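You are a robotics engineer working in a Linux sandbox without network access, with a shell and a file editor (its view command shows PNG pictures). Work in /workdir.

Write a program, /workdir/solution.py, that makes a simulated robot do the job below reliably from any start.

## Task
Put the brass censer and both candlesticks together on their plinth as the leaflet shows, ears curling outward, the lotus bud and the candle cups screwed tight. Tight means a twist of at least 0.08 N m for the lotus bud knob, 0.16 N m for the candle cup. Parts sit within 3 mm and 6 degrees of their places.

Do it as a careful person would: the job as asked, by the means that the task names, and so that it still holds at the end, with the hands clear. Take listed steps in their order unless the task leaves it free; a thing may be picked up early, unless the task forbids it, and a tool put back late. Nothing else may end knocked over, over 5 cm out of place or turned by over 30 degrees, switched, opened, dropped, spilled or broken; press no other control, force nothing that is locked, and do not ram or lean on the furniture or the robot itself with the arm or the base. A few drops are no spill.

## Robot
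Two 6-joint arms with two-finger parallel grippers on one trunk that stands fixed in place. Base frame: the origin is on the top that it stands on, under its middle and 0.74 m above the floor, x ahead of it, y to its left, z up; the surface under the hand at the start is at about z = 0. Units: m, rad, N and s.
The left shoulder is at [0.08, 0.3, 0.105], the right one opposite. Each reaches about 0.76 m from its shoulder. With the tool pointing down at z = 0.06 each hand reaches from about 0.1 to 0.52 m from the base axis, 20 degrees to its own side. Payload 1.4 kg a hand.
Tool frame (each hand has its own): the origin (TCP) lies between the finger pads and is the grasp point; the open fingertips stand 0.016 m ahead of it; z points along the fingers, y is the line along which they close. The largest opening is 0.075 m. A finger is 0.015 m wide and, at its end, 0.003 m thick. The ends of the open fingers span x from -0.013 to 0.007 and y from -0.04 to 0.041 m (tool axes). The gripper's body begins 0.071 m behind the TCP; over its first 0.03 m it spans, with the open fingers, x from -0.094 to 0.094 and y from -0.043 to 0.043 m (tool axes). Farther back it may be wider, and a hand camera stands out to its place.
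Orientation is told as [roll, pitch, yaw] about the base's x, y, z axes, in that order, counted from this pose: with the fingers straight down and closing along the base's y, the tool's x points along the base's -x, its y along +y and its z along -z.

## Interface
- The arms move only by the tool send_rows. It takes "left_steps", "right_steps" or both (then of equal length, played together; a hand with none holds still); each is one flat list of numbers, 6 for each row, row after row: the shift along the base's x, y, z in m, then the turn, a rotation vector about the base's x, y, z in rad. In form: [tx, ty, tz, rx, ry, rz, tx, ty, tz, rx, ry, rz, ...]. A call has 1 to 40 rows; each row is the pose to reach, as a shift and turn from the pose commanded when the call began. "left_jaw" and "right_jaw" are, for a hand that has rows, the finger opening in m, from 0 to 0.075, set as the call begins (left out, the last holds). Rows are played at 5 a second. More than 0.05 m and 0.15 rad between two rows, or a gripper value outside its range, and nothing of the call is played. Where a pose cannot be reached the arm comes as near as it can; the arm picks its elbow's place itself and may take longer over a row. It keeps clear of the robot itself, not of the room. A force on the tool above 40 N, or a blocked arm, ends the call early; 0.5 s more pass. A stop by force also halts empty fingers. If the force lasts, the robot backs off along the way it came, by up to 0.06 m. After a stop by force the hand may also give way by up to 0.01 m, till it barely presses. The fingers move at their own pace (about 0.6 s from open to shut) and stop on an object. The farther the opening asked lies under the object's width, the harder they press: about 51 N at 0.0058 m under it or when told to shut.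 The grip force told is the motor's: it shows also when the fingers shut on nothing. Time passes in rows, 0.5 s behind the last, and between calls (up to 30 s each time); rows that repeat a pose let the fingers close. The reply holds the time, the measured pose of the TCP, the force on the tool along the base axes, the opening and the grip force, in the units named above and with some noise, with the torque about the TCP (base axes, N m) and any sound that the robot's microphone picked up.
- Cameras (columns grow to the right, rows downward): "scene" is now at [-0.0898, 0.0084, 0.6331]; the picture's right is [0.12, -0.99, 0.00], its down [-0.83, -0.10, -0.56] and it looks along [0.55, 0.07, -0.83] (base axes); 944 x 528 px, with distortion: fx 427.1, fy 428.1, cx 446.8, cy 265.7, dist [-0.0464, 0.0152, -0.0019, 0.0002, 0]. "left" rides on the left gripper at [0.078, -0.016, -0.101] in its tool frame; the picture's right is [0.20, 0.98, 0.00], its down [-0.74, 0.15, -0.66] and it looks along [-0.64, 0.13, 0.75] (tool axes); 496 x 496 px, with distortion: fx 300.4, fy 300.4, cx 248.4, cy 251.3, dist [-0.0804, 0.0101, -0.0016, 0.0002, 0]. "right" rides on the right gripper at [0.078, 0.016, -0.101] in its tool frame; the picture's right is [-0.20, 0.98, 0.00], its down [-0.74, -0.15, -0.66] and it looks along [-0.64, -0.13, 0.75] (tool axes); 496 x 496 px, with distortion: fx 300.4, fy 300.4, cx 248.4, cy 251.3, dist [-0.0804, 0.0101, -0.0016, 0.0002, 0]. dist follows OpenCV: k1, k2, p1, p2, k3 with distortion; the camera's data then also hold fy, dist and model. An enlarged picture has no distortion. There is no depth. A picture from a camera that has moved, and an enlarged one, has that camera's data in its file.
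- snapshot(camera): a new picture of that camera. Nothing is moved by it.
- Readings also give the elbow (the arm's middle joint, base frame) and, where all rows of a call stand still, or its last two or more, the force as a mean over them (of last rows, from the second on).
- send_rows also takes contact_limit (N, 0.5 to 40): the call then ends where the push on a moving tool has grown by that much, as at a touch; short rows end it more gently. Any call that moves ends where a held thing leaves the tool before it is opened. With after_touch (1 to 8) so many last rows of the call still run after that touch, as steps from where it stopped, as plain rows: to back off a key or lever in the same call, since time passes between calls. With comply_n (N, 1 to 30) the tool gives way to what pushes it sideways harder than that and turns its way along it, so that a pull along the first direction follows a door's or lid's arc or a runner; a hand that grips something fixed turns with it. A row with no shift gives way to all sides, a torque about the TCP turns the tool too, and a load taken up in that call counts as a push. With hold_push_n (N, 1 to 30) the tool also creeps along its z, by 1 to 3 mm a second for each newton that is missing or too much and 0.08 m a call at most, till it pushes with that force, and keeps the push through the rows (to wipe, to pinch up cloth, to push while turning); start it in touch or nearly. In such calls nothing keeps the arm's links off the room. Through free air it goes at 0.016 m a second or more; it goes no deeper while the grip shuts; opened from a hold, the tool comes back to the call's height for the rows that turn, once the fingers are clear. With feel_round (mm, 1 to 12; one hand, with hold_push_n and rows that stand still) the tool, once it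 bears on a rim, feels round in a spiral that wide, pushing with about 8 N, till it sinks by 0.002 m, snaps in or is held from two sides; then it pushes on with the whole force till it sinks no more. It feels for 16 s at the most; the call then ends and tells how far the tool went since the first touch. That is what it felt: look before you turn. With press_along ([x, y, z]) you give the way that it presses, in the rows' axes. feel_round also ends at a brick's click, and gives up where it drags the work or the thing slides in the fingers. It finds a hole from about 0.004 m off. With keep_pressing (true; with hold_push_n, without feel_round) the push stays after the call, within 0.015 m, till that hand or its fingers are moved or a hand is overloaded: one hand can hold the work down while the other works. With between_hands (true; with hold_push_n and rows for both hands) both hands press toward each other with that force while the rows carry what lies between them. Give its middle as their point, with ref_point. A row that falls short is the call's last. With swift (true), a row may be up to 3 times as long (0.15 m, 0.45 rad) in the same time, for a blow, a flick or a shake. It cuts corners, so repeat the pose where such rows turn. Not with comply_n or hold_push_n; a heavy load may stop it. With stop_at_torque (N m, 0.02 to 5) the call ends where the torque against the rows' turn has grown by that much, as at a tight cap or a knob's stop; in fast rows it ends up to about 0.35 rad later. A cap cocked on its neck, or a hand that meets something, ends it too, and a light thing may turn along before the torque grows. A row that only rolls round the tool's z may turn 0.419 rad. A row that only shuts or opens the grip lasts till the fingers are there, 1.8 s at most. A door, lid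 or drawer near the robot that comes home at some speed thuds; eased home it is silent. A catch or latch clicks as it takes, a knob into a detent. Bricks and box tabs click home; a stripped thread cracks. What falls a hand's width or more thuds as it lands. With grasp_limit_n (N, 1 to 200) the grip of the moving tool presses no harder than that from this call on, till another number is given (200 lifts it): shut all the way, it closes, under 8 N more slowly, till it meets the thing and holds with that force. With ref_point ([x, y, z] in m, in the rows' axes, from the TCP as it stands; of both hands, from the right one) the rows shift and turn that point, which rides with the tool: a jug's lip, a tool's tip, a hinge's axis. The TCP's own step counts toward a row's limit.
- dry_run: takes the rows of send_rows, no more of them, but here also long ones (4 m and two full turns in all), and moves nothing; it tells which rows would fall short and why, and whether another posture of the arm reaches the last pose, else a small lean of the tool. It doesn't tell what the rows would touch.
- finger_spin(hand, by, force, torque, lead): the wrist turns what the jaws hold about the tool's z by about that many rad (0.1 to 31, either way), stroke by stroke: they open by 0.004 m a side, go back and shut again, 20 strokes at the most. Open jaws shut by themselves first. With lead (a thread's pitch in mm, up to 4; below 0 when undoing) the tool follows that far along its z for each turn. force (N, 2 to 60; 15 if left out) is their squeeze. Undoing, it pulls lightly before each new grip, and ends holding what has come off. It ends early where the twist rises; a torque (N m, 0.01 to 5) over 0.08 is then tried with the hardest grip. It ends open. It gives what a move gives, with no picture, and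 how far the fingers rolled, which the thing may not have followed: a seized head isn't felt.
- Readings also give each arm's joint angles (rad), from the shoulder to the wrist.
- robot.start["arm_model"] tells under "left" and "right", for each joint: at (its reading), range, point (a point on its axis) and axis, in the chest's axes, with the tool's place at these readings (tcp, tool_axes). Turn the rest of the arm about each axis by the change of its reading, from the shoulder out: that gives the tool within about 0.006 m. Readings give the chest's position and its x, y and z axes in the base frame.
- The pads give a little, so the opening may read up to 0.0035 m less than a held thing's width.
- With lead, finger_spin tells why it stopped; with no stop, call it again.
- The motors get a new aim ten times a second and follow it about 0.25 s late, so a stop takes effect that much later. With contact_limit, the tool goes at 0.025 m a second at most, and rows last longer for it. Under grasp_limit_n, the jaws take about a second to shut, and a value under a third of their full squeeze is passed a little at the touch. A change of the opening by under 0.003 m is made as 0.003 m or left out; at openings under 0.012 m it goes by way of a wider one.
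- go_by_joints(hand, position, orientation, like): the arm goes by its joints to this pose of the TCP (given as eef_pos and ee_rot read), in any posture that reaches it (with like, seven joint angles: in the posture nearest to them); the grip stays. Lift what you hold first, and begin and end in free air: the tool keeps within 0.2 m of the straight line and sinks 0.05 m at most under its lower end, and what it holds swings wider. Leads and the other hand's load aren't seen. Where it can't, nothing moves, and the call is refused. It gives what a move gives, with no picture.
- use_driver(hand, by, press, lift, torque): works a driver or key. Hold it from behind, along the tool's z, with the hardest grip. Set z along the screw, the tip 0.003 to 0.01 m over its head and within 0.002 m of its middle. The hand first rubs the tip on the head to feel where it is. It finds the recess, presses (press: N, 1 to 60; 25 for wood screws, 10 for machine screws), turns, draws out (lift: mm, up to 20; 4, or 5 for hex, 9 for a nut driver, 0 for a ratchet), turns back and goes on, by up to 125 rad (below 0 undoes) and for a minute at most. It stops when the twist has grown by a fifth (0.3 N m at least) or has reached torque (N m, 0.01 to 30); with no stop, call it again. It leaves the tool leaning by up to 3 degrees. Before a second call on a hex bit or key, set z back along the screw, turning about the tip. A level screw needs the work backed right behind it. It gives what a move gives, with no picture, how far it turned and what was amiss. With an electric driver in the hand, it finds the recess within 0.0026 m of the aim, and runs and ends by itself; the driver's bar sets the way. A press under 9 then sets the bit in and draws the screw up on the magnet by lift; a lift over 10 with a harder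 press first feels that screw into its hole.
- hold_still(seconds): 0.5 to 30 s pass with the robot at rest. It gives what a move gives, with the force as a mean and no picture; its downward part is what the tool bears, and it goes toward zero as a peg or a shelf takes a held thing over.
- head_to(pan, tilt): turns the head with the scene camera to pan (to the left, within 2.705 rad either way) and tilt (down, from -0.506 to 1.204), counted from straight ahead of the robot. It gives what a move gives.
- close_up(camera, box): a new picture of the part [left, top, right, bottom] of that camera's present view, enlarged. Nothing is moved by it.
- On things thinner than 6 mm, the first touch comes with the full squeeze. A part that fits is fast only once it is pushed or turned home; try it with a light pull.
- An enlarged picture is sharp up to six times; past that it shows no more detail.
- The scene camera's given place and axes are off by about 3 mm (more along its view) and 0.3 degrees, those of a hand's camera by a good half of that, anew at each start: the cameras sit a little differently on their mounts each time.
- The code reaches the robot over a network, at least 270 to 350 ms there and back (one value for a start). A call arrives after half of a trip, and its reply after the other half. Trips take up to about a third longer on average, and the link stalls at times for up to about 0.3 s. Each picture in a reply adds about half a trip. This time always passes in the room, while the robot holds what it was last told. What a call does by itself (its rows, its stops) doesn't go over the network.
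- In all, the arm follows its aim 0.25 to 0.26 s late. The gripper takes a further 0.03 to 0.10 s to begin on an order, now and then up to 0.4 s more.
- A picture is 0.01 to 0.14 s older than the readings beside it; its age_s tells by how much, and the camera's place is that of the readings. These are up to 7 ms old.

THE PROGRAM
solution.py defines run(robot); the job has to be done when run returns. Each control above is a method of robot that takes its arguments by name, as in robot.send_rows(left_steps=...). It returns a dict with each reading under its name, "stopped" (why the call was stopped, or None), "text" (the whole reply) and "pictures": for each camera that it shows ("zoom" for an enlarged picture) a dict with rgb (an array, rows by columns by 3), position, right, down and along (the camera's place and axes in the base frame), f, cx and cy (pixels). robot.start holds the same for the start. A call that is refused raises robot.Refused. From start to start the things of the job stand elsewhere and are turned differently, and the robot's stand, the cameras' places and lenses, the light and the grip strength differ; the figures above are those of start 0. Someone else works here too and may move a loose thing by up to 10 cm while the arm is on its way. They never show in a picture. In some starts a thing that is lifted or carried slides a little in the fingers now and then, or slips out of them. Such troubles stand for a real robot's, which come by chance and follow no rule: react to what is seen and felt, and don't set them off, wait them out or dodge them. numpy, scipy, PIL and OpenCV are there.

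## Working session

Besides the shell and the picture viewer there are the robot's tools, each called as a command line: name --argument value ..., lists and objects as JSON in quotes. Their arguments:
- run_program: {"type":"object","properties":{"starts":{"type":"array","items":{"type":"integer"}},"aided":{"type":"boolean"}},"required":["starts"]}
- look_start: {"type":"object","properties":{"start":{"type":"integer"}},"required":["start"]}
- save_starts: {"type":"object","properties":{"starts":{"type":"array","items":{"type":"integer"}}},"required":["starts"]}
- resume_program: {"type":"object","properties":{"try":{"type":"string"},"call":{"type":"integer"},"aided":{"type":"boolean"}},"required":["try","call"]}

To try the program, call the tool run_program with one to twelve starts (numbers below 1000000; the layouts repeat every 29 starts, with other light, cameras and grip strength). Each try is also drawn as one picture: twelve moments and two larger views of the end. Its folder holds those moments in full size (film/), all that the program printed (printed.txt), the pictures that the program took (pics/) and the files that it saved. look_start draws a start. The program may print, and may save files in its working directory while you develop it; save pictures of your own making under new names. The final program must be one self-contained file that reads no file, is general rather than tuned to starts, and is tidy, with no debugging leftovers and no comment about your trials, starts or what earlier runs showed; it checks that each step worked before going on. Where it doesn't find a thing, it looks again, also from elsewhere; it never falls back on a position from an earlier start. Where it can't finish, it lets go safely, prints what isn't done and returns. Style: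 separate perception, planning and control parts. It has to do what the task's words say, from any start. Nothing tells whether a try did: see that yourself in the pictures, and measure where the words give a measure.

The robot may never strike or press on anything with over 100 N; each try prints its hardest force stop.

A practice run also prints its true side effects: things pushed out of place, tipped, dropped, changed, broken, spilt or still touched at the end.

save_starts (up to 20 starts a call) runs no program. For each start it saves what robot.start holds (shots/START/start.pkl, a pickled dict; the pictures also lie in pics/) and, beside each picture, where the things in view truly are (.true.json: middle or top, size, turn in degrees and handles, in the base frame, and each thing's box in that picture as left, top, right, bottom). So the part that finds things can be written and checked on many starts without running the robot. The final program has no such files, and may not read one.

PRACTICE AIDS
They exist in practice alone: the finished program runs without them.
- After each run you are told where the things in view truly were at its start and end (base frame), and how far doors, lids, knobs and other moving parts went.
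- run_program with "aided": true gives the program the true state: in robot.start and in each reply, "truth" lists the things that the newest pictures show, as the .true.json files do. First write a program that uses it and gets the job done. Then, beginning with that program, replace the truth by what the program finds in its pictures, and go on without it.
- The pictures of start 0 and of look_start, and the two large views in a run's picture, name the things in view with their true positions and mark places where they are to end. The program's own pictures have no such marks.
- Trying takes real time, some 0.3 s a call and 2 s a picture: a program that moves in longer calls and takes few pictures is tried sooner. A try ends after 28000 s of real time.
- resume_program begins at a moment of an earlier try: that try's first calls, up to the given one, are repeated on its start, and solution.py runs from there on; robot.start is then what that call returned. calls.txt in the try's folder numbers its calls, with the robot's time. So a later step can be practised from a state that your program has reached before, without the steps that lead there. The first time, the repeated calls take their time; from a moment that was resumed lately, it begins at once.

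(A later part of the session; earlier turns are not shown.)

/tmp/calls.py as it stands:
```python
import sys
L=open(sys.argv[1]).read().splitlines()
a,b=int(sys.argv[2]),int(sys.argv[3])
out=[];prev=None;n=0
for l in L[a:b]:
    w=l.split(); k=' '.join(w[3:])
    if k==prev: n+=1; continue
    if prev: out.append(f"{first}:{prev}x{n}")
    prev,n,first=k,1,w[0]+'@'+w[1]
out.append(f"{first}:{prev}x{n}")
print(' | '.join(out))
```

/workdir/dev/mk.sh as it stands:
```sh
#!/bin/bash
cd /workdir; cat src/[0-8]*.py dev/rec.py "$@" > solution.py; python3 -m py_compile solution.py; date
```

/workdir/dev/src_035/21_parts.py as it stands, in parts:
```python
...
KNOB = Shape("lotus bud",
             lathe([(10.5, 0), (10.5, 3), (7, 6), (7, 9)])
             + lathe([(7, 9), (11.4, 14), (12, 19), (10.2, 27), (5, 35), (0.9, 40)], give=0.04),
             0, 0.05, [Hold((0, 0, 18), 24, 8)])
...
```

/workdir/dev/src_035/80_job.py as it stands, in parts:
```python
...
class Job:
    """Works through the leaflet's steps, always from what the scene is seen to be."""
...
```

```bash
cd /workdir && for r in 026_start14 027_start43 030_start72 032_start101; do echo == $r; grep -n -i "lid" runs/$r/printed.txt | cut -c1-220 | head -14; ls runs/$r | tr '\n' ' '; echo; done; ls dev; python3 /tmp/calls.py runs/036_start159/calls.txt 660 800
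```

```text
== 026_start14
1:Stopped: the left arm has no clear way. Not done: candlestick foot not in place, censer bowl not in place, censer lid not in place, lotus bud not in place, censer ear not in place, censer ear not in place, fluted stem 
calls.txt ck_116.pkl ck_140.pkl ck_154.pkl ck_182.pkl ck_196.pkl ck_206.pkl ck_217.pkl ck_228.pkl ck_239.pkl ck_98.pkl film film.png log.txt pics printed.txt rec.pkl solution.py views.pkl 
== 027_start43
calls.txt ck_1068.pkl ck_1082.pkl ck_1112.pkl ck_115.pkl ck_1219.pkl ck_139.pkl ck_154.pkl ck_179.pkl ck_197.pkl ck_226.pkl ck_233.pkl ck_253.pkl ck_285.pkl ck_294.pkl ck_308.pkl ck_327.pkl ck_341.pkl ck_354.pkl ck_366.pkl ck_385.pkl ck_533.pkl ck_551.pkl ck_572.pkl ck_588.pkl ck_603.pkl ck_625.pkl ck_655.pkl ck_670.pkl ck_709.pkl ck_723.pkl ck_754.pkl ck_769.pkl ck_796.pkl ck_811.pkl ck_834.pkl ck_849.pkl ck_876.pkl ck_890.pkl ck_918.pkl ck_933.pkl ck_968.pkl ck_97.pkl film film.png log.txt pics printed.txt rec.pkl solution.py views.pkl 
== 030_start72
calls.txt ck_1017.pkl ck_1031.pkl ck_1056.pkl ck_1070.pkl ck_1096.pkl ck_111.pkl ck_1192.pkl ck_1206.pkl ck_1239.pkl ck_128.pkl ck_1346.pkl ck_151.pkl ck_165.pkl ck_189.pkl ck_205.pkl ck_238.pkl ck_252.pkl ck_284.pkl ck_293.pkl ck_299.pkl ck_324.pkl ck_336.pkl ck_348.pkl ck_374.pkl ck_380.pkl ck_398.pkl ck_410.pkl ck_423.pkl ck_445.pkl ck_589.pkl ck_605.pkl ck_686.pkl ck_717.pkl ck_734.pkl ck_749.pkl ck_769.pkl ck_793.pkl ck_807.pkl ck_838.pkl ck_852.pkl ck_884.pkl ck_898.pkl ck_921.pkl ck_935.pkl ck_973.pkl ck_987.pkl film film.png log.txt pics printed.txt rec.pkl solution.py views.pkl 
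== 032_start101
calls.txt ck_1068.pkl ck_1082.pkl ck_1108.pkl ck_115.pkl ck_1223.pkl ck_138.pkl ck_152.pkl ck_182.pkl ck_197.pkl ck_222.pkl ck_236.pkl ck_267.pkl ck_276.pkl ck_282.pkl ck_307.pkl ck_319.pkl ck_331.pkl ck_354.pkl ck_367.pkl ck_379.pkl ck_393.pkl ck_419.pkl ck_563.pkl ck_579.pkl ck_604.pkl ck_621.pkl ck_638.pkl ck_654.pkl ck_677.pkl ck_692.pkl ck_719.pkl ck_733.pkl ck_763.pkl ck_777.pkl ck_800.pkl ck_814.pkl ck_837.pkl ck_853.pkl ck_881.pkl ck_896.pkl ck_934.pkl ck_948.pkl ck_973.pkl ck_98.pkl film film.png log.txt pics printed.txt rec.pkl solution.py views.pkl 
an.py
an2.py
ba.py
cal_test.py
carve.py
carve_show.py
cov_stat.py
cov_test.py
e1.py
ed.py
few.py
final.sh
final_034.py
final_036.py
fit_test.py
kin.py
lg.sh
lib.py
mk.sh
mont.py
off.py
ofl.py
plan_ck.py
plan_test.py
r1.py
rec.py
refine.py
replay.py
s1.py
s2.py
s3.py
selfc.py
servo.py
sl.sh
slides.py
src_025
src_027
src_028
src_030
src_032
src_033
src_034
src_035
sv.py
t1.py
t2.py
t3.py
t4.py
t5.py
tour.py
tr.py
unused.py
661@1294.9:snapshotx1 | 662@1297.0:head_tox1 | 663@1297.4:snapshotx1 | 664@1300.2:head_tox1 | 665@1300.5:snapshotx1 | 666@1316.7:send_rowsx1 | 667@1317.0:snapshotx2 | 669@1319.8:send_rowsx1 | 670@1320.2:close_upx2 | 672@1321.3:dry_runx1 | 673@1323.6:send_rowsx2 | 675@1333.7:head_tox1 | 676@1334.0:snapshotx1 | 677@1334.9:close_upx3 | 680@1338.0:head_tox1 | 681@1338.3:snapshotx1 | 682@1340.5:head_tox1 | 683@1340.8:snapshotx1 | 684@1343.6:head_tox1 | 685@1343.9:snapshotx1 | 686@1360.2:send_rowsx1 | 687@1360.5:snapshotx2 | 689@1363.3:send_rowsx1 | 690@1363.7:close_upx2 | 692@1364.8:dry_runx1 | 693@1367.1:send_rowsx2 | 695@1377.0:head_tox1 | 696@1377.3:snapshotx1 | 697@1378.2:close_upx3 | 700@1381.2:head_tox1 | 701@1381.6:snapshotx1 | 702@1383.8:head_tox1 | 703@1384.1:snapshotx1 | 704@1386.8:head_tox1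 | 705@1387.2:snapshotx1 | 706@1402.9:send_rowsx1 | 707@1403.3:snapshotx2 | 709@1406.2:send_rowsx1 | 710@1406.5:close_upx2 | 712@1407.7:dry_runx1 | 713@1409.3:send_rowsx2 | 715@1411.8:go_by_jointsx1 | 716@1413.1:send_rowsx5 | 721@1428.6:head_tox1 | 722@1428.9:snapshotx1 | 723@1429.8:close_upx3 | 726@1432.8:head_tox1 | 727@1433.2:snapshotx1 | 728@1435.3:head_tox1 | 729@1435.7:snapshotx1 | 730@1438.4:head_tox1 | 731@1438.8:snapshotx1 | 732@1445.6:send_rowsx1 | 733@1446.0:snapshotx2 | 735@1448.8:send_rowsx1 | 736@1449.1:close_upx2 | 738@1450.2:dry_runx1 | 739@1451.9:send_rowsx4 | 743@1457.8:close_upx2 | 745@1460.7:send_rowsx1 | 746@1461.1:snapshotx2 | 748@1464.3:send_rowsx1 | 749@1464.6:close_upx2 | 751@1468.1:send_rowsx4 | 755@1473.4:close_upx2 | 757@1475.2:snapshotx2 | 759@1478.6:send_rowsx1 | 760@1478.9:close_upx2 | 762@1480.0:dry_runx1 | 763@1481.7:send_rowsx4 | 767@1487.6:close_upx2 | 769@1490.9:send_rowsx1 | 770@1493.2:head_tox1 | 771@1493.6:snapshotx2 | 773@1496.8:send_rowsx1 | 774@1497.2:close_upx2 | 776@1500.2:send_rowsx3 | 779@1503.0:close_upx2 | 781@1505.5:send_rowsx1 | 782@1505.9:close_upx2 | 784@1508.0:send_rowsx3 | 787@1512.0:close_upx2 | 789@1517.9:send_rowsx1 | 790@1520.1:head_tox1 | 791@1520.4:snapshotx2 | 793@1523.2:send_rowsx1 | 794@1523.6:close_upx2 | 796@1524.7:dry_runx1 | 797@1526.4:send_rowsx4
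```

```bash
cd /workdir && cat dev/rec.py; sed -n 1,140p src/75_hands.py
```

```text
import pickle, time, traceback
np.set_printoptions(precision=4,suppress=True,linewidth=200)
_LOG=open('log.txt','w')
_REC=None
def log(*a): print(f'[{_REC.n if _REC else 0} {_REC.clock if _REC else 0:.0f}s]',*a,file=_LOG,flush=True)
class Recorder:
    def __init__(s,robot):
        global _REC; _REC=s
        s._r=robot; s.start=robot.start; s.Refused=robot.Refused; s.n=0; s.f=open('rec.pkl','wb'); s.truth=robot.start.get('truth'); s.clock=0
    def __getattr__(s,name):
        def f(**k):
            r=getattr(s._r,name)(**k); s.n+=1; s.clock=r.get('clock',s.clock)
            if r.get('truth'): s.truth=r['truth']
            pickle.dump(dict(n=s.n,name=name,args=k,reply={a:b for a,b in r.items() if a!='pictures'},npic=len(r['pictures'])),s.f); s.f.flush()
            extra=[l for l in r['text'].split('\n') if not l.startswith(('left_','right_','chest','clock','head pan','truth')) and 'joints allow' not in l]
            if r['stopped'] or (extra and name not in('snapshot','close_up')): log(name,'STOPPED' if r['stopped'] else 'says',r['stopped'],extra)
            return r
        return f
_VF=open('views.pkl','wb')
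def keep(tag,view,**k):
    pickle.dump(dict(tag=tag,n=getattr(view,'n',_REC.n),camera=view.camera,pose=view.pose,q=view.q,lag=view.lag,**k),_VF); _VF.flush()
import io
_SHAPES=lambda:{s.name:s for s in list(PARTS)+[PLINTH,EAR_POST,POST]}
class _P(pickle.Pickler):
    def persistent_id(s,o):
        if isinstance(o,Shape) and o.name in _SHAPES(): return ('shape',o.name)
        if isinstance(o,Recorder): return ('robot',)
        if isinstance(o,Hold):
            for sh in PARTS:
                if o in sh.holds: return ('hold',sh.name,sh.holds.index(o))
        if isinstance(o,View): return ('none',)
        if isinstance(o,np.ndarray) and o.ndim==3 and o.dtype==np.uint8: return ('img',o.shape)
class _U(pickle.Unpickler):
    def find_class(s,m,n): return globals()[n] if m=='solution_x' else super().find_class(m,n)
    def persistent_load(s,p): return _SHAPES()[p[1]] if p[0]=='shape' else _SHAPES()[p[1]].holds[p[2]] if p[0]=='hold' else _REC if p[0]=='robot' else np.zeros(p[1],np.uint8) if p[0]=='img' else None
def checkpoint(o,tag=''):
    import sys,types
    m=sys.modules.setdefault('solution_x',types.ModuleType('solution_x'))
    for k,c in list(globals().items()):
        if isinstance(c,type) and c.__module__==__name__ or isinstance(c,type) and c.__module__=='solution_x': c.__module__='solution_x'; setattr(m,k,c)
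    log('CHECKPOINT',_REC.n,tag); f=open(f'ck_{_REC.n}.pkl','wb'); _P(f).dump(o); f.close()
def restore(run,n):
    import glob
    o=_U(open(glob.glob(f'/workdir/runs/{run}')[0]+f'/ck_{n}.pkl','rb')).load()
    for s in o.scene.seats+([o.move.seat] if o.move and o.move.seat else []): s.__dict__.setdefault('tightenings',0); s.__dict__.setdefault('refusals',0)
    return o
def mm(step): return (np.array(step)/np.repeat([MM,DEG],3)).round(1)

_view_of=Driver.view_of
def _vo(s,picture,camera):
    v=_view_of(s,picture,camera); v.n=_REC.n; return v
Driver.view_of=_vo
def truth_error(b):
    c=[np.array(t['centre']) for t in _REC.truth or [] if b.shape.name in t['name']]
    if not c: return ''
    e=min((b.middle-p for p in c),key=norm)
    return f'ERR{(e/MM).round(1)}' if norm(e)<0.03 else ''
def log_fit(L,tag,bodies,views,fitted,prior,without,reach):
    d=L.driver; found=fit_bodies.found
    pri=[(([(p.corners,p.look,p.give,p.round) for p in n.pieces] if not isinstance(n,str) else n),p,c) for n,p,c in prior]
    pickle.dump(dict(tag='fit',what=tag,n=_REC.n,views=[(v.n,v.camera,v.pose) for v in views],doubts=[v.doubt for v in views],hands=[b.hand for b in bodies],prior=pri,post=[b.pose for b in bodies],support=[b.support for b in bodies],reach=reach,
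        others=[(b.shape.name,b.pose) for b in L.blockers([*bodies,*without]) if b.shape.look!='robot'],frames={s:d.frames(s) for s in SIDES},widths={s:d.width(s) for s in SIDES},gains=d.rig.gains),_VF); _VF.flush()
    def S(a): return np.array2string(a,separator=' ',max_line_width=200).replace('  ',' ').replace('  ',' ')
    log('  ',tag,' | '.join(f"{b.shape.name[-5:]} {S(mm(difference(b.pose,p[1])))} {b.support:.2f} "+','.join(f'{len(found[k][0])}:{found[k][1].mean():.2f}' for k in found if k[1]==i)+' '+truth_error(b) for i,(b,p) in enumerate(zip(bodies,prior))),
        *[f'cam{S(mm(difference(w.pose,v.pose))[:3])}' for v,w in zip(views,fitted) if v.camera!='scene'])
def after_survey(job):
    sc=job.scene; checkpoint(job,'survey')
    L=[b for b in sc.fixtures if b.shape.name=='leaflet']
    log('LEAFLET',[(b.pose[:3,3].round(3),round(yaw_of(b.pose)/DEG),b.shape.low.round(3),b.shape.high.round(3)) for b in L],'MISSING',[s.name for s in sc.missing()])
    if L and _REC.truth:
        P=apply(L[0].pose,L[0].shape.corners); job.lookout.face(P.mean(0),200); keep('leaflet',job.driver.close_up('scene',P,0.0))
def truth_askew():
    T=_REC.truth or []; b=[t for t in T if 'bowl' in t['name']]; p=[t for t in T if 'plinth' in t['name']]
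    return ('truth',(b[0]['yaw']-p[0]['yaw']+90)%180-90) if b and p else ''
import sys
_fit=Lookout.fit
def _fit_logged(s,bodies,views,without=(),reach=4*MM):
    tag={'measure_plinth':'plinth','check_seats':'seat','measure_turn':'turn','sight':'grip','sight_offered':'offered'}.get(sys._getframe(1).f_code.co_name,sys._getframe(1).f_code.co_name)
    prior=[(b.shape if b.shape.name=="stack" else b.shape.name,b.pose,b.doubt) for b in bodies]
    fitted=_fit(s,bodies,views,without,reach); log_fit(s,tag,bodies,views,fitted,prior,without,reach); return fitted
Lookout.fit=_fit_logged
def truth_offsets():
    T={t['name']:t for t in _REC.truth or []}; _REC.plinth=T.get('altar plinth') or getattr(_REC,'plinth',None)
    return [((np.array(T[n]['centre'][:2])-_REC.plinth['centre'][:2])/MM).round().tolist() for n in('censer stand','censer bowl','censer lid') if n in T and _REC.plinth]
# =============================================================================
# Control: taking, seating and screwing
# =============================================================================

class Hands:
    """The work at the parts. engaged tells which hands are at one, with the hold that each uses."""

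    STAND_OFF = 0.12
    LIGHT_PRESS, FIRM_PRESSES, PUSHES = 3.0, (16.0, 21.0, 25.0), (1.5, 2.5, 3.5, 4.5, 5.5)

    def __init__(self, driver, scene, mover, lookout, planner):
        self.driver, self.scene, self.mover, self.lookout, self.planner = driver, scene, mover, lookout, planner
        self.engaged, self.free_height = {}, None

    def glide(self, side, pose, *arguments, **options):
        self.mover.check(side, self.driver.glide(side, pose, *arguments, **options))

    def approach(self, side, tool, jaw=None):
        """Takes a hand to a pose, and looks from a way off whether things still stand as known."""
        arm = self.driver.arms[side]
        route = self.mover.route(side, arm.solve(tool, 0.0, self.driver.payload[side]), jaw or 0.0)
        far = np.flatnonzero(norm(arm.forward(route)[:, :3, 3] - tool[:3, 3]) > self.STAND_OFF)
        pause = min(far[-1] + 1, len(route) - 1) if len(far) else 0
        if pause:
            self.mover.follow(side, route[:pause], jaw and min(jaw, self.driver.width(side)))
        if self.lookout.review(side, tool[:3, 3]):
            raise Trouble("things have been moved")
        self.mover.follow(side, route[pause:], jaw)

    def enter(self, grasp, tool):
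        """Brings the open fingers around a part from in front of it."""
        side = grasp.side
        if norm(apply(inverse(tool), self.driver.pose(side)[:3, 3])[:2]) > 5 * MM:
            self.glide(side, self.mover.backed_off(side, tool))
        self.engaged[side] = grasp.hold
        self.glide(side, tool @ shift(z=-12 * MM))
        for _ in range(3):
            self.glide(side, tool, 0.006)
            if norm(difference(self.driver.pose(side), tool)[:3]) < 1.8 * MM:
                break

    def check_width(self, side, hold, name):
        log("  shut", self.driver.width(side), self.driver.readings[side + "_gripper_force"])  #D
        if abs(self.driver.width(side) + MM - hold.width) > 4.5 * MM:
            raise Trouble(f"the fingers have not shut on the {name}")

    def shut_on(self, part, grasp):
        """Grips a measured part; returns the grip."""
        side, tool = grasp.side, part.pose @ grasp.pose
        self.enter(grasp, tool)
        log("  at grasp", mm(difference(self.driver.pose(side), tool)))  #D
        pose = inverse(self.driver.pose(side)) @ part.pose
        self.mover.check(side, self.driver.set_jaw(side, 0.0))
        self.check_width(side, grasp.hold, part.shape.name)
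        pose[1, 3] -= apply(pose, grasp.hold.point)[1]
        self.driver.load_point[side] = apply(pose, part.shape.centre)
        return Grip(side, part, grasp.hold, pose)

    def open_and_leave(self, side):
        """Takes all force off a part, opens the fingers, and backs off along them."""
        here, hold = self.driver.pose(side), self.engaged.pop(side)
        self.driver.trim[side] = np.zeros(6)
        self.driver.glide(side, here, learn=False, payload=0.0)
        self.driver.set_jaw(side, hold.parting)
        self.glide(side, self.mover.backed_off(side, here), learn=False)

    def get_clear(self):
        """Takes the hands away from the parts that they are at; a gripped part is lifted free."""
        for side in list(self.engaged):
            if self.mover.grip(side):
                here = self.driver.pose(side)
                del self.engaged[side]
                self.glide(side, shift(z=max(self.free_height - here[2, 3], 0)) @ here, 0.006,
                           payload=self.scene.grip.part.shape.mass)
            else:
                self.open_and_leave(side)

    def take(self, move):
        """Picks a loose part up."""
        part, grasp, side = move.part, move.grasp, move.grasp.side
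        self.mover.park(OTHER[side])
        with self.planner.trying(side, part.pose @ grasp.pose):
            self.approach(side, self.mover.backed_off(side, part.pose @ grasp.pose), grasp.hold.opening)
            self.lookout.locate(part)
            spot, tool = self.planner.source(part), part.pose @ grasp.pose
            if not np.isfinite(spot.costs(self.driver.arms[side], grasp.hold, tool[None], strict=0.2)[0]):
                raise Trouble(f"the {part.shape.name} needs another grasp")
            if not self.driver.can_reach(side, [tool, shift(z=spot.rise) @ tool]):
                raise Trouble(f"the {side} hand does not get at the {part.shape.name} this way")
            grip = self.shut_on(part, grasp)
            self.scene.forget(part)
            self.scene.fixtures += post_under(part)
            part.times_taken += 1
            self.scene.grip, self.free_height = grip, tool[2, 3] + spot.rise
            self.glide(side, shift(z=spot.rise) @ tool, 0.008, payload=part.shape.mass)
            log("  lifted", mm(difference(self.driver.pose(side), shift(z=spot.rise) @ tool)), self.driver.width(side))  #D
            self.lookout.measure_grip()
            self.mend_slide(grip, spot)
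            if spot.snug:
                self.shed_block(grip, spot, tool)
            del self.engaged[side]

    def mend_slide(self, grip, spot):
        """If a part slid in the fingers as it was lifted: lifts it higher, or sets it back if it is barely held."""
        side, here = grip.side, self.driver.pose(grip.side)
        *aside, lift = (grip.part.pose - spot.pose)[:3, 3]
        if lift > spot.rise - 7 * MM:
            return
        log("SLID", np.round(aside, 4), round(lift, 4), round(grip.bite, 4))  #D
        in_line = norm(np.array(aside)) < 3 * MM or lift < 0.018 or not spot.snug
        if in_line and (grip.bite < 5 * MM or (spot.snug and lift < 0.018)):
            self.glide(side, shift(z=-max(lift, 0)) @ here, 0.004, learn=False)
            grip.part.pose = spot.pose
            self.scene.fill(Seat(spot.shape), grip.part)
            raise Trouble(f"the {spot.shape.name} slid in the fingers")
        self.free_height = here[2, 3] + spot.rise - lift
        self.glide(side, shift(z=spot.rise - lift) @ here, 0.006)

    def shed_block(self, grip, spot, tool):
        """If the light block has come up with an ear, sets it down again and rocks the ear out of it."""
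        side, mouth = grip.side, standing(*spot.pose[:2, 3], EAR_POST.high[2] / 2, yaw_of(spot.pose))
        for rocking in 3 * DEG, 6 * DEG, None:
            if not self.lookout.block_hangs(grip):
                return
            self.glide(side, tool, 0.006, learn=False)
            if rocking:
                heights = np.arange(0, 0.024, 0.0008)
                angles = rocking * np.sin(heights / 0.0008 * np.pi / 3)
                lifts = np.array([shift(z=height) for height in heights])
                poses = lifts @ mouth @ turn(0, angles) @ turn(1, angles / 2) @ inverse(mouth) @ tool
                arm = self.driver.arms[side]
                self.mover.check(side, self.driver.trace(side, poses[arm.margin(arm.solve(poses)) > 0]))
                self.glide(side, shift(z=spot.rise) @ tool, 0.008)
        grip.part.pose = spot.pose
        self.scene.fill(Seat(EAR), grip.part)
        raise Trouble("the ear sticks in its block")

    def hand_over(self, handover):
        """Passes the gripped part to the other hand."""
        giver, taking, part = self.scene.grip.side, handover.taking, self.scene.grip.part
```

```bash
cd /workdir && for r in 027_start43 030_start72 032_start101; do echo == $r; grep -nE "MOVE|TROUBLE|dry_run|HANDOVER" runs/$r/log.txt | grep -iE -A4 "lid" | cut -c1-420 | head -16; done; cat dev/plan_ck.py; cat dev/off.py | head -30; cat src/80_job.py | grep "#D"
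```

```text
== 027_start43
154:[285 449s] MOVE censer lid [ 0.051 -0.157  0.   ] left 0 52 3.7 (True, array([0.147, 0.143, 0.134]))
158:[294 466s] dry_run says None ["left hand would fall short: row 1, 2 (row 1: the arm would meet the robot's body; short by 0.004 m and 0.0 rad; another posture of the arm reaches the last pose)"]
159:[294 466s] TROUBLE the left hand does not get at the censer lid this way
161:[294 466s] MOVE censer lid [ 0.052 -0.157  0.   ] right 0 23 5.0 (True, array([0.147, 0.143, 0.134]))
165:[302 485s] dry_run says None ['every row is in reach']
185:[327 521s] MOVE lotus bud [ 0.399 -0.22   0.011] right 0 38 1.6 (False, array([ 0.19, -0.02,  0.  ]))
189:[335 534s] dry_run says None ['every row is in reach']
201:[354 562s] MOVE lotus bud [ 0.189 -0.022  0.002] right 0 38 1.4 (True, array([0.146, 0.141, 0.168]))
== 030_start72
147:[284 433s] MOVE censer lid [ 0.052 -0.158  0.   ] left 0 52 2.7 (True, array([0.147, 0.143, 0.134]))
151:[293 451s] dry_run says None ["left hand would fall short: row 1, 2 (row 1: the arm would meet the robot's body; short by 0.009 m and 0.0 rad; another posture of the arm reaches the last pose)"]
152:[293 451s] TROUBLE the left hand does not get at the censer lid this way
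154:[293 451s] MOVE censer lid [ 0.052 -0.157  0.   ] left 0 52 6.5 (True, array([0.147, 0.143, 0.134]))
158:[299 455s] dry_run says None ["left hand would fall short: row 1, 2 (row 1: the arm would meet the robot's body; short by 0.009 m and 0.0 rad; another posture of the arm reaches the last pose)"]
159:[299 455s] TROUBLE the left hand does not get at the censer lid this way
165:[311 476s] MOVE censer lid [ 0.052 -0.157  0.001] right 0 8 2.0 (False, array([ 0.19, -0.02,  0.  ]))
169:[318 486s] dry_run says None ['every row is in reach']
181:[336 509s] MOVE censer lid [ 0.189 -0.021  0.   ] right 0 38 0.5 (True, array([0.147, 0.143, 0.134]))
185:[342 515s] dry_run says None ['every row is in reach']
224:[374 553s] MOVE lotus bud [ 0.4   -0.222  0.011] right 0 38 1.6 (False, array([ 0.19, -0.02,  0.  ]))
234:[380 562s] TROUBLE the lotus bud is not where it was
238:[385 572s] MOVE lotus bud [ 0.352 -0.237  0.01 ] right 0 38 1.6 (False, array([ 0.19, -0.02,  0.  ]))
== 032_start101
157:[267 403s] MOVE censer lid [ 0.052 -0.158  0.   ] left 0 52 2.9 (True, array([0.147, 0.144, 0.134]))
161:[276 420s] dry_run says None ["left hand would fall short: row 1, 2 (row 1: the arm would meet the robot's body; short by 0.007 m and 0.0 rad; another posture of the arm reaches the last pose)"]
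162:[276 420s] TROUBLE the left hand does not get at the censer lid this way
164:[276 420s] MOVE censer lid [ 0.052 -0.157  0.   ] left 0 52 6.7 (True, array([0.147, 0.144, 0.134]))
168:[282 424s] dry_run says None ["left hand would fall short: row 1, 2 (row 1: the arm would meet the robot's body; short by 0.007 m and 0.0 rad; another posture of the arm reaches the last pose)"]
169:[282 424s] TROUBLE the left hand does not get at the censer lid this way
175:[294 445s] MOVE censer lid [ 0.052 -0.157  0.   ] right 0 8 2.0 (False, array([ 0.19, -0.02,  0.  ]))
179:[301 455s] dry_run says None ['every row is in reach']
191:[319 478s] MOVE censer lid [ 0.191 -0.02   0.001] right 0 38 0.4 (True, array([0.147, 0.144, 0.134]))
195:[325 484s] dry_run says None ['every row is in reach']
231:[354 520s] MOVE lotus bud [ 0.4   -0.221  0.011] right 0 38 1.6 (False, array([ 0.19, -0.02,  0.  ]))
235:[361 529s] dry_run says None ['every row is in reach']
247:[379 554s] MOVE lotus bud [ 0.189 -0.021  0.001] right 0 38 1.4 (True, array([0.147, 0.144, 0.168]))
exec(open('/workdir/dev/ofl.py').read())
def log(*a): pass
def lean_deg(g): return round(np.arccos(-g.pose[2,2])/DEG)
def dry(job,verbose=False):
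    sc,pl,ARMS=job.scene,job.planner,job.driver.arms; out=[]; n=0; pl.missed=collections.Counter(); pl.shunned=[]
    while (seats:=sc.pending()) and n<32:
        n+=1; sh=seats[0].shape; nm=sh.name.split()[-1]; t0=time.time()
        def force(seat):
            b=seat.part or next((b for b in sc.loose if b.shape is sh),None) or Body(sh,None); b.pose=seat.pose; sc.fill(seat,b); seat.tight=True
        if seats[0].part: seats[0].tight=True; continue
        if not any(b.shape is sh for b in sc.loose): out.append(nm+'?'); force(seats[0]); continue
        try: m=pl.next_move(seats)
        except Trouble as e: out.append(nm.upper()+'!take'); force(seats[0]); continue
        g=m.grasp; tag=f"{nm}:{g.side[0]}{lean_deg(g)}/{g.cost:.0f}"
        if m.seat is None: out.append(nm.upper()+'!plan'); force(seats[0]); continue
        sc.forget(m.part); sc.grip=Grip(g.side,m.part,g.hold,inverse(g.pose))
        for k in range(4):
            if sp:=pl.target(m.seat).spin_for(ARMS[g.side],sc.grip): break
            h=pl.handover(sc.grip,m.seat)
            if not h and sh is KNOB:
                m.seat=pl.place_to_rest(sc.grip); tag+='SET'; m.part.times_taken+=1; continue
            if not h: tag+='!HAND'; continue
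            g=h.taking; tag+=f">{g.side[0]}{lean_deg(g)}h{sh.holds.index(g.hold)}/{h.cost:.0f}"; sc.grip=Grip(g.side,m.part,g.hold,inverse(g.pose))
        m.part.pose=m.seat.pose@turn(2,sp[0] if sp else 0); sc.fill(m.seat,m.part)
        if m.seat.base is None: tag+='R'
        if m.seat.twist:
            for P,L in((3,10),(16,5)):
                s=pl.stroke(m.seat,P,L); tag+=f"[{s.grasp.side[0]}{(s.begin-s.end)/DEG:.0f}]" if s else '[NONE]'
            m.seat.tight=True
        if time.time()-t0>6: tag+=f'({time.time()-t0:.0f}s)'
        if verbose or g.cost>6 or '[' in tag or 'R' in tag or '>' in tag or '!' in tag: out.append(tag)
    return ' '.join(out)
def survey_ck(run):
    l=[l for l in open(rundir(run)+'/log.txt') if 'CHECKPOINT' in l and 'survey' in l]
    return restore(os.path.basename(rundir(run)),int(l[0].split()[3])) if l else None
if __name__=='__main__':
    for a in sys.argv[1:]:
        t0=time.time(); job=restore(a.split(':')[0],int(a.split(':')[1])) if ':' in a else survey_ck(a)
        print(a,dry(job) if job else 'no survey',f'{time.time()-t0:.0f}s',flush=True)
import json,glob,pickle,cv2,numpy as np,os,sys
sys.path.insert(0,'/workdir/dev')
from kin import *
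np.set_printoptions(precision=4,suppress=True,linewidth=200)
def load(f):
    p=json.load(open(f[:-4]+'.json'))
    for k in('position','right','down','along'): p[k]=np.array(p[k])
    p['rgb']=cv2.imread(f)[...,::-1].copy(); return p
def project(pic,P):
    P=np.atleast_2d(P)-pic['position']; z=P@pic['along']; x=P@pic['right']/z; y=P@pic['down']/z
    if 'dist' in pic:
        k1,k2,p1,p2,k3=pic['dist']; r=x*x+y*y; f=1+k1*r+k2*r*r
        x,y=x*f+2*p1*x*y+p2*(r+2*x*x),y*f+p1*(r+2*y*y)+2*p2*x*y
    return np.c_[pic['cx']+pic['f']*x,pic['cy']+pic.get('fy',pic['f'])*y]
def montage(ims,cols,out,size=None):
    if size: ims=[cv2.resize(i,size,interpolation=cv2.INTER_AREA) for i in ims]
    H=max(i.shape[0] for i in ims); W=max(i.shape[1] for i in ims)
    ims=[np.pad(i,((0,H-i.shape[0]),(0,W-i.shape[1]),(0,0))) for i in ims]
    while len(ims)%cols: ims.append(ims[0]*0)
    cv2.imwrite(out,np.vstack([np.hstack(ims[i:i+cols]) for i in range(0,len(ims),cols)])[...,::-1])
def things(i):
    T={}
    for c in ['scene','left','right']:
        for t in json.load(open(f'/workdir/shots/{i}/pics/000_{c}.true.json'))['things']: T[(t['name'],tuple(t['centre']))]=t
    return list(T.values())
                log("TROUBLE", trouble)  #D
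            checkpoint(self)  #D
        log("MOVE", self.move.part.shape.name, self.move.part.pose[:3, 3].round(3), self.move.grasp.side, self.move.part.shape.holds.index(self.move.grasp.hold), round(np.arccos(-self.move.grasp.pose[2, 2]) / DEG), round(self.move.grasp.cost, 1), self.move.seat and (bool(self.move.seat.base), self.move.seat.pose[:3, 3].round(3)))  #D
                log("HANDOVER", round(handover.cost, 1), grip.part.shape.holds.index(handover.taking.hold), handover.tool[:3, 3].round(3))  #D
        log("SET DOWN", seat.pose[:3, 3].round(3))  #D
    robot = Recorder(robot)  #D
        after_survey(job)  #D
    log("END", job.undone(), "cpu", time.process_time())  #D
```

```bash
cd /workdir && cat > dev/tolid.py <<'E'
Job.TRIES_FOR_A_STEP=5
_advance=Job.advance
def _adv(s,seats):
    if seats[0].shape is KNOB: raise SystemExit
    return _advance(s,seats)
Job.advance=_adv
_run=run
def run(robot):
    try: _run(robot)
    except SystemExit: print('lid done')
E
dev/mk.sh dev/tolid.py
```

```text
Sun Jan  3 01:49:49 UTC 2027
```

run_program --starts '[159]' --aided true

```text
start 159: the program ran to its end; ended at 628 s after 360 calls; force stops 0; side effects: none; picture: runs/037_start159/film.png
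truly, at the start (base frame, m): altar plinth middle [0.148, 0.143, 0.013], turned 7.0 degrees; censer stand middle [0.322, -0.013, 0.028], turned -5.0 degrees; censer bowl middle [0.177, 0.429, 0.038], turned -132.0 degrees; censer ear middle [0.13, -0.183, 0.048], turned -70.0 degrees; censer ear middle [0.172, -0.168, 0.048], turned -70.0 degrees; censer lid middle [0.051, -0.157, 0.022], turned -175.0 degrees; candlestick foot middle [0.507, 0.389, 0.074], turned 43.0 degrees; fluted stem middle [0.484, 0.513, 0.025], turned 100.0 degrees; drip pan middle [0.353, 0.396, 0.008], turned 85.0 degrees; plain neck middle [0.399, 0.482, 0.019], turned 76.0 degrees; candlestick foot middle [0.173, -0.045, 0.074], turned 54.0 degrees; fluted stem middle [0.244, -0.268, 0.025], turned -1.0 degrees; drip pan middle [0.337, -0.137, 0.008], turned -116.0 degrees; plain neck middle [0.357, -0.361, 0.019], turned 164.0 degrees; lotus bud knob middle [0.388, -0.237, 0.013], turned 55.0 degrees; candle cup middle [0.41, -0.006, 0.017], turned -126.0 degrees
truly, at the end (base frame, m): altar plinth middle [0.148, 0.143, 0.013], turned 7.0 degrees; censer stand middle [0.148, 0.144, 0.048], turned 7.0 degrees; censer bowl middle [0.148, 0.145, 0.103], turned -173.0 degrees; censer ear middle [0.13, -0.183, 0.048], turned -70.0 degrees; censer ear middle [0.172, -0.168, 0.048], turned -70.0 degrees; censer lid middle [0.051, -0.157, 0.022], turned -175.0 degrees; candlestick foot middle [0.278, 0.158, 0.094], turned 155.0 degrees; fluted stem middle [0.244, -0.268, 0.025], turned -1.0 degrees; drip pan middle [0.337, -0.137, 0.008], turned -116.0 degrees; plain neck middle [0.357, -0.361, 0.019], turned 164.0 degrees; lotus bud knob middle [0.388, -0.237, 0.013], turned 55.0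 degrees; candle cup middle [0.41, -0.006, 0.017], turned -126.0 degrees
Setback: the left hand does not get at the censer lid this way.
Setback: the left hand does not get at the censer lid this way.
Setback: the left hand does not get at the censer lid this way.
Setback: the left hand does not get at the censer lid this way.
Setback: the left hand does not get at the censer lid this way.
Setback: the left hand does not get at the censer lid this way.
Stopped: the left hand does not get at the censer lid this way. Not done: censer lid not in place, lotus bud not in place, censer ear not in place, censer ear not in place, fluted stem not in place, fluted stem not in place, drip pan not in place, drip pan not in place, plain neck not in place, plain neck not in place, candle cup not in place, candle cup not in place.
```

```bash
cd /workdir && cp dev/final_036.py solution.py && grep -nE "MOVE|TROUBLE|dry_run|CHECKPOINT" runs/037_start159/log.txt | tail -32 | cut -c1-260; cat dev/ofl.py | head -40; cat dev/ed.py
```

```text
75:[175 280s] CHECKPOINT 175 
76:[175 280s] MOVE candlestick foot [0.508 0.391 0.   ] left 0 38 1.6 (True, array([0.277, 0.159, 0.02 ]))
80:[185 308s] dry_run says None ['every row is in reach']
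85:[191 317s] CHECKPOINT 191 
125:[219 361s] CHECKPOINT 219 
126:[219 361s] MOVE censer bowl [0.177 0.43  0.   ] left 0 15 1.0 (True, array([0.145, 0.144, 0.066]))
136:[227 377s] dry_run says None ['every row is in reach']
141:[233 386s] CHECKPOINT 233 
162:[264 425s] CHECKPOINT 264 
163:[264 425s] MOVE censer lid [ 0.05  -0.157  0.   ] left 0 52 2.5 (True, array([0.146, 0.145, 0.134]))
167:[273 442s] dry_run says None ["left hand would fall short: row 1, 2 (row 1: the arm would meet the robot's body; short by 0.006 m and 0.0 rad; another posture of the arm reaches the last pose)"]
168:[273 442s] TROUBLE the left hand does not get at the censer lid this way
169:[273 442s] CHECKPOINT 273 
170:[273 442s] MOVE censer lid [ 0.05  -0.156  0.   ] left 0 52 6.3 (True, array([0.146, 0.145, 0.134]))
175:[280 447s] dry_run says None ["left hand would fall short: row 1, 2 (row 1: the arm would meet the robot's body; short by 0.005 m and 0.0 rad; another posture of the arm reaches the last pose)"]
176:[280 447s] TROUBLE the left hand does not get at the censer lid this way
177:[280 447s] CHECKPOINT 280 
182:[292 469s] MOVE censer lid [ 0.05  -0.156  0.001] left 0 52 10.2 (True, array([0.146, 0.145, 0.134]))
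186:[299 488s] dry_run says None ["left hand would fall short: row 1, 2 (row 1: the arm would meet the robot's body; short by 0.007 m and 0.0 rad; another posture of the arm reaches the last pose)"]
187:[299 488s] TROUBLE the left hand does not get at the censer lid this way
188:[299 488s] CHECKPOINT 299 
193:[312 512s] MOVE censer lid [ 0.05  -0.156  0.001] left 0 52 14.2 (True, array([0.146, 0.145, 0.134]))
197:[319 532s] dry_run says None ["left hand would fall short: row 1, 2 (row 1: the arm would meet the robot's body; short by 0.005 m and 0.0 rad; another posture of the arm reaches the last pose)"]
198:[319 532s] TROUBLE the left hand does not get at the censer lid this way
199:[319 532s] CHECKPOINT 319 
204:[332 556s] MOVE censer lid [ 0.05  -0.156  0.001] left 0 52 18.2 (True, array([0.146, 0.145, 0.134]))
208:[339 575s] dry_run says None ["left hand would fall short: row 1, 2 (row 1: the arm would meet the robot's body; short by 0.005 m and 0.0 rad; another posture of the arm reaches the last pose)"]
209:[339 575s] TROUBLE the left hand does not get at the censer lid this way
210:[339 575s] CHECKPOINT 339 
215:[352 598s] MOVE censer lid [ 0.05  -0.156  0.001] left 0 52 22.2 (True, array([0.146, 0.145, 0.134]))
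219:[359 618s] dry_run says None ["left hand would fall short: row 1, 2 (row 1: the arm would meet the robot's body; short by 0.006 m and 0.0 rad; another posture of the arm reaches the last pose)"]
220:[359 618s] TROUBLE the left hand does not get at the censer lid this way
import sys,glob,pickle,time,json,os,functools
sys.path.insert(0,"/workdir/dev")
for f in sorted(glob.glob('/workdir/src/[0-8]*.py')): exec(compile(open(f).read(),f,'exec'))
from off import load
np.set_printoptions(precision=4,suppress=True,linewidth=220)
_REC=None
def log(*a): print('  LOG',*a)
def keep(*a,**k): pass
def log_fit(*a,**k): pass
def checkpoint_(*a): pass
class Recorder: pass
_src=open('/workdir/dev/rec.py').read(); exec(_src[_src.index('import io'):_src.index('_view_of=')])
def loadall(f):
    o=[]
    with open(f,'rb') as h:
        while True:
            try: o.append(pickle.load(h))
            except (EOFError,pickle.UnpicklingError): return o
def rundir(r):
    return r if '/' in r else sorted(glob.glob(f'/workdir/runs/{r}'))[-1]
@functools.cache
def recs(run): return loadall(rundir(run)+'/rec.pkl')
@functools.cache
def picfiles(run):
    run=rundir(run); rec=recs(run); fs=sorted(glob.glob(run+'/pics/*.png'),key=lambda f:int(os.path.basename(f).split('_')[0]))
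    fs=[f for f in fs if not os.path.basename(f).startswith('000_')]; M={};k=0
    for r in rec:
        if r['npic'] and k<len(fs): M[r['n']]=fs[k]
        k+=r['npic']
    return M
@functools.cache
def gains(run):
    return {c:white_balance(View(load(rundir(run)+f'/pics/000_{c}.png'),c)) for c in('scene','left','right')}
def view_at(run,n,camera,pose):
    v=View(load(picfiles(run)[n]),camera,pose); v.rgb=cv2.transform(v.rgb,np.diag(gains(run)[camera])); v.n=n; return v
@functools.cache
def records(run): return loadall(rundir(run)+'/views.pkl')
def kept(run,n):
    k=[k for k in records(run) if k['tag']!='fit' and k['n']==n][0]; v=view_at(run,n,k['camera'],k['pose']); v.info=k; return v
def shapes(): return {s.name:s for s in list(PARTS)+[PLINTH,EAR_POST,POST]}
def sub(f,a,b,c=1):
    f=f if '/' in f else __import__('glob').glob(f'/workdir/src/{f}*')[0]
    s=open(f).read(); assert a in s,(f,a); open(f,'w').write(s.replace(a,b,c))
def between(f,a,b,new):
    f=f if '/' in f else __import__('glob').glob(f'/workdir/src/{f}*')[0]
    s=open(f).read(); i=s.index(a); j=s.index(b,i+1) if b else len(s); open(f,'w').write(s[:i]+new+s[j:])
```

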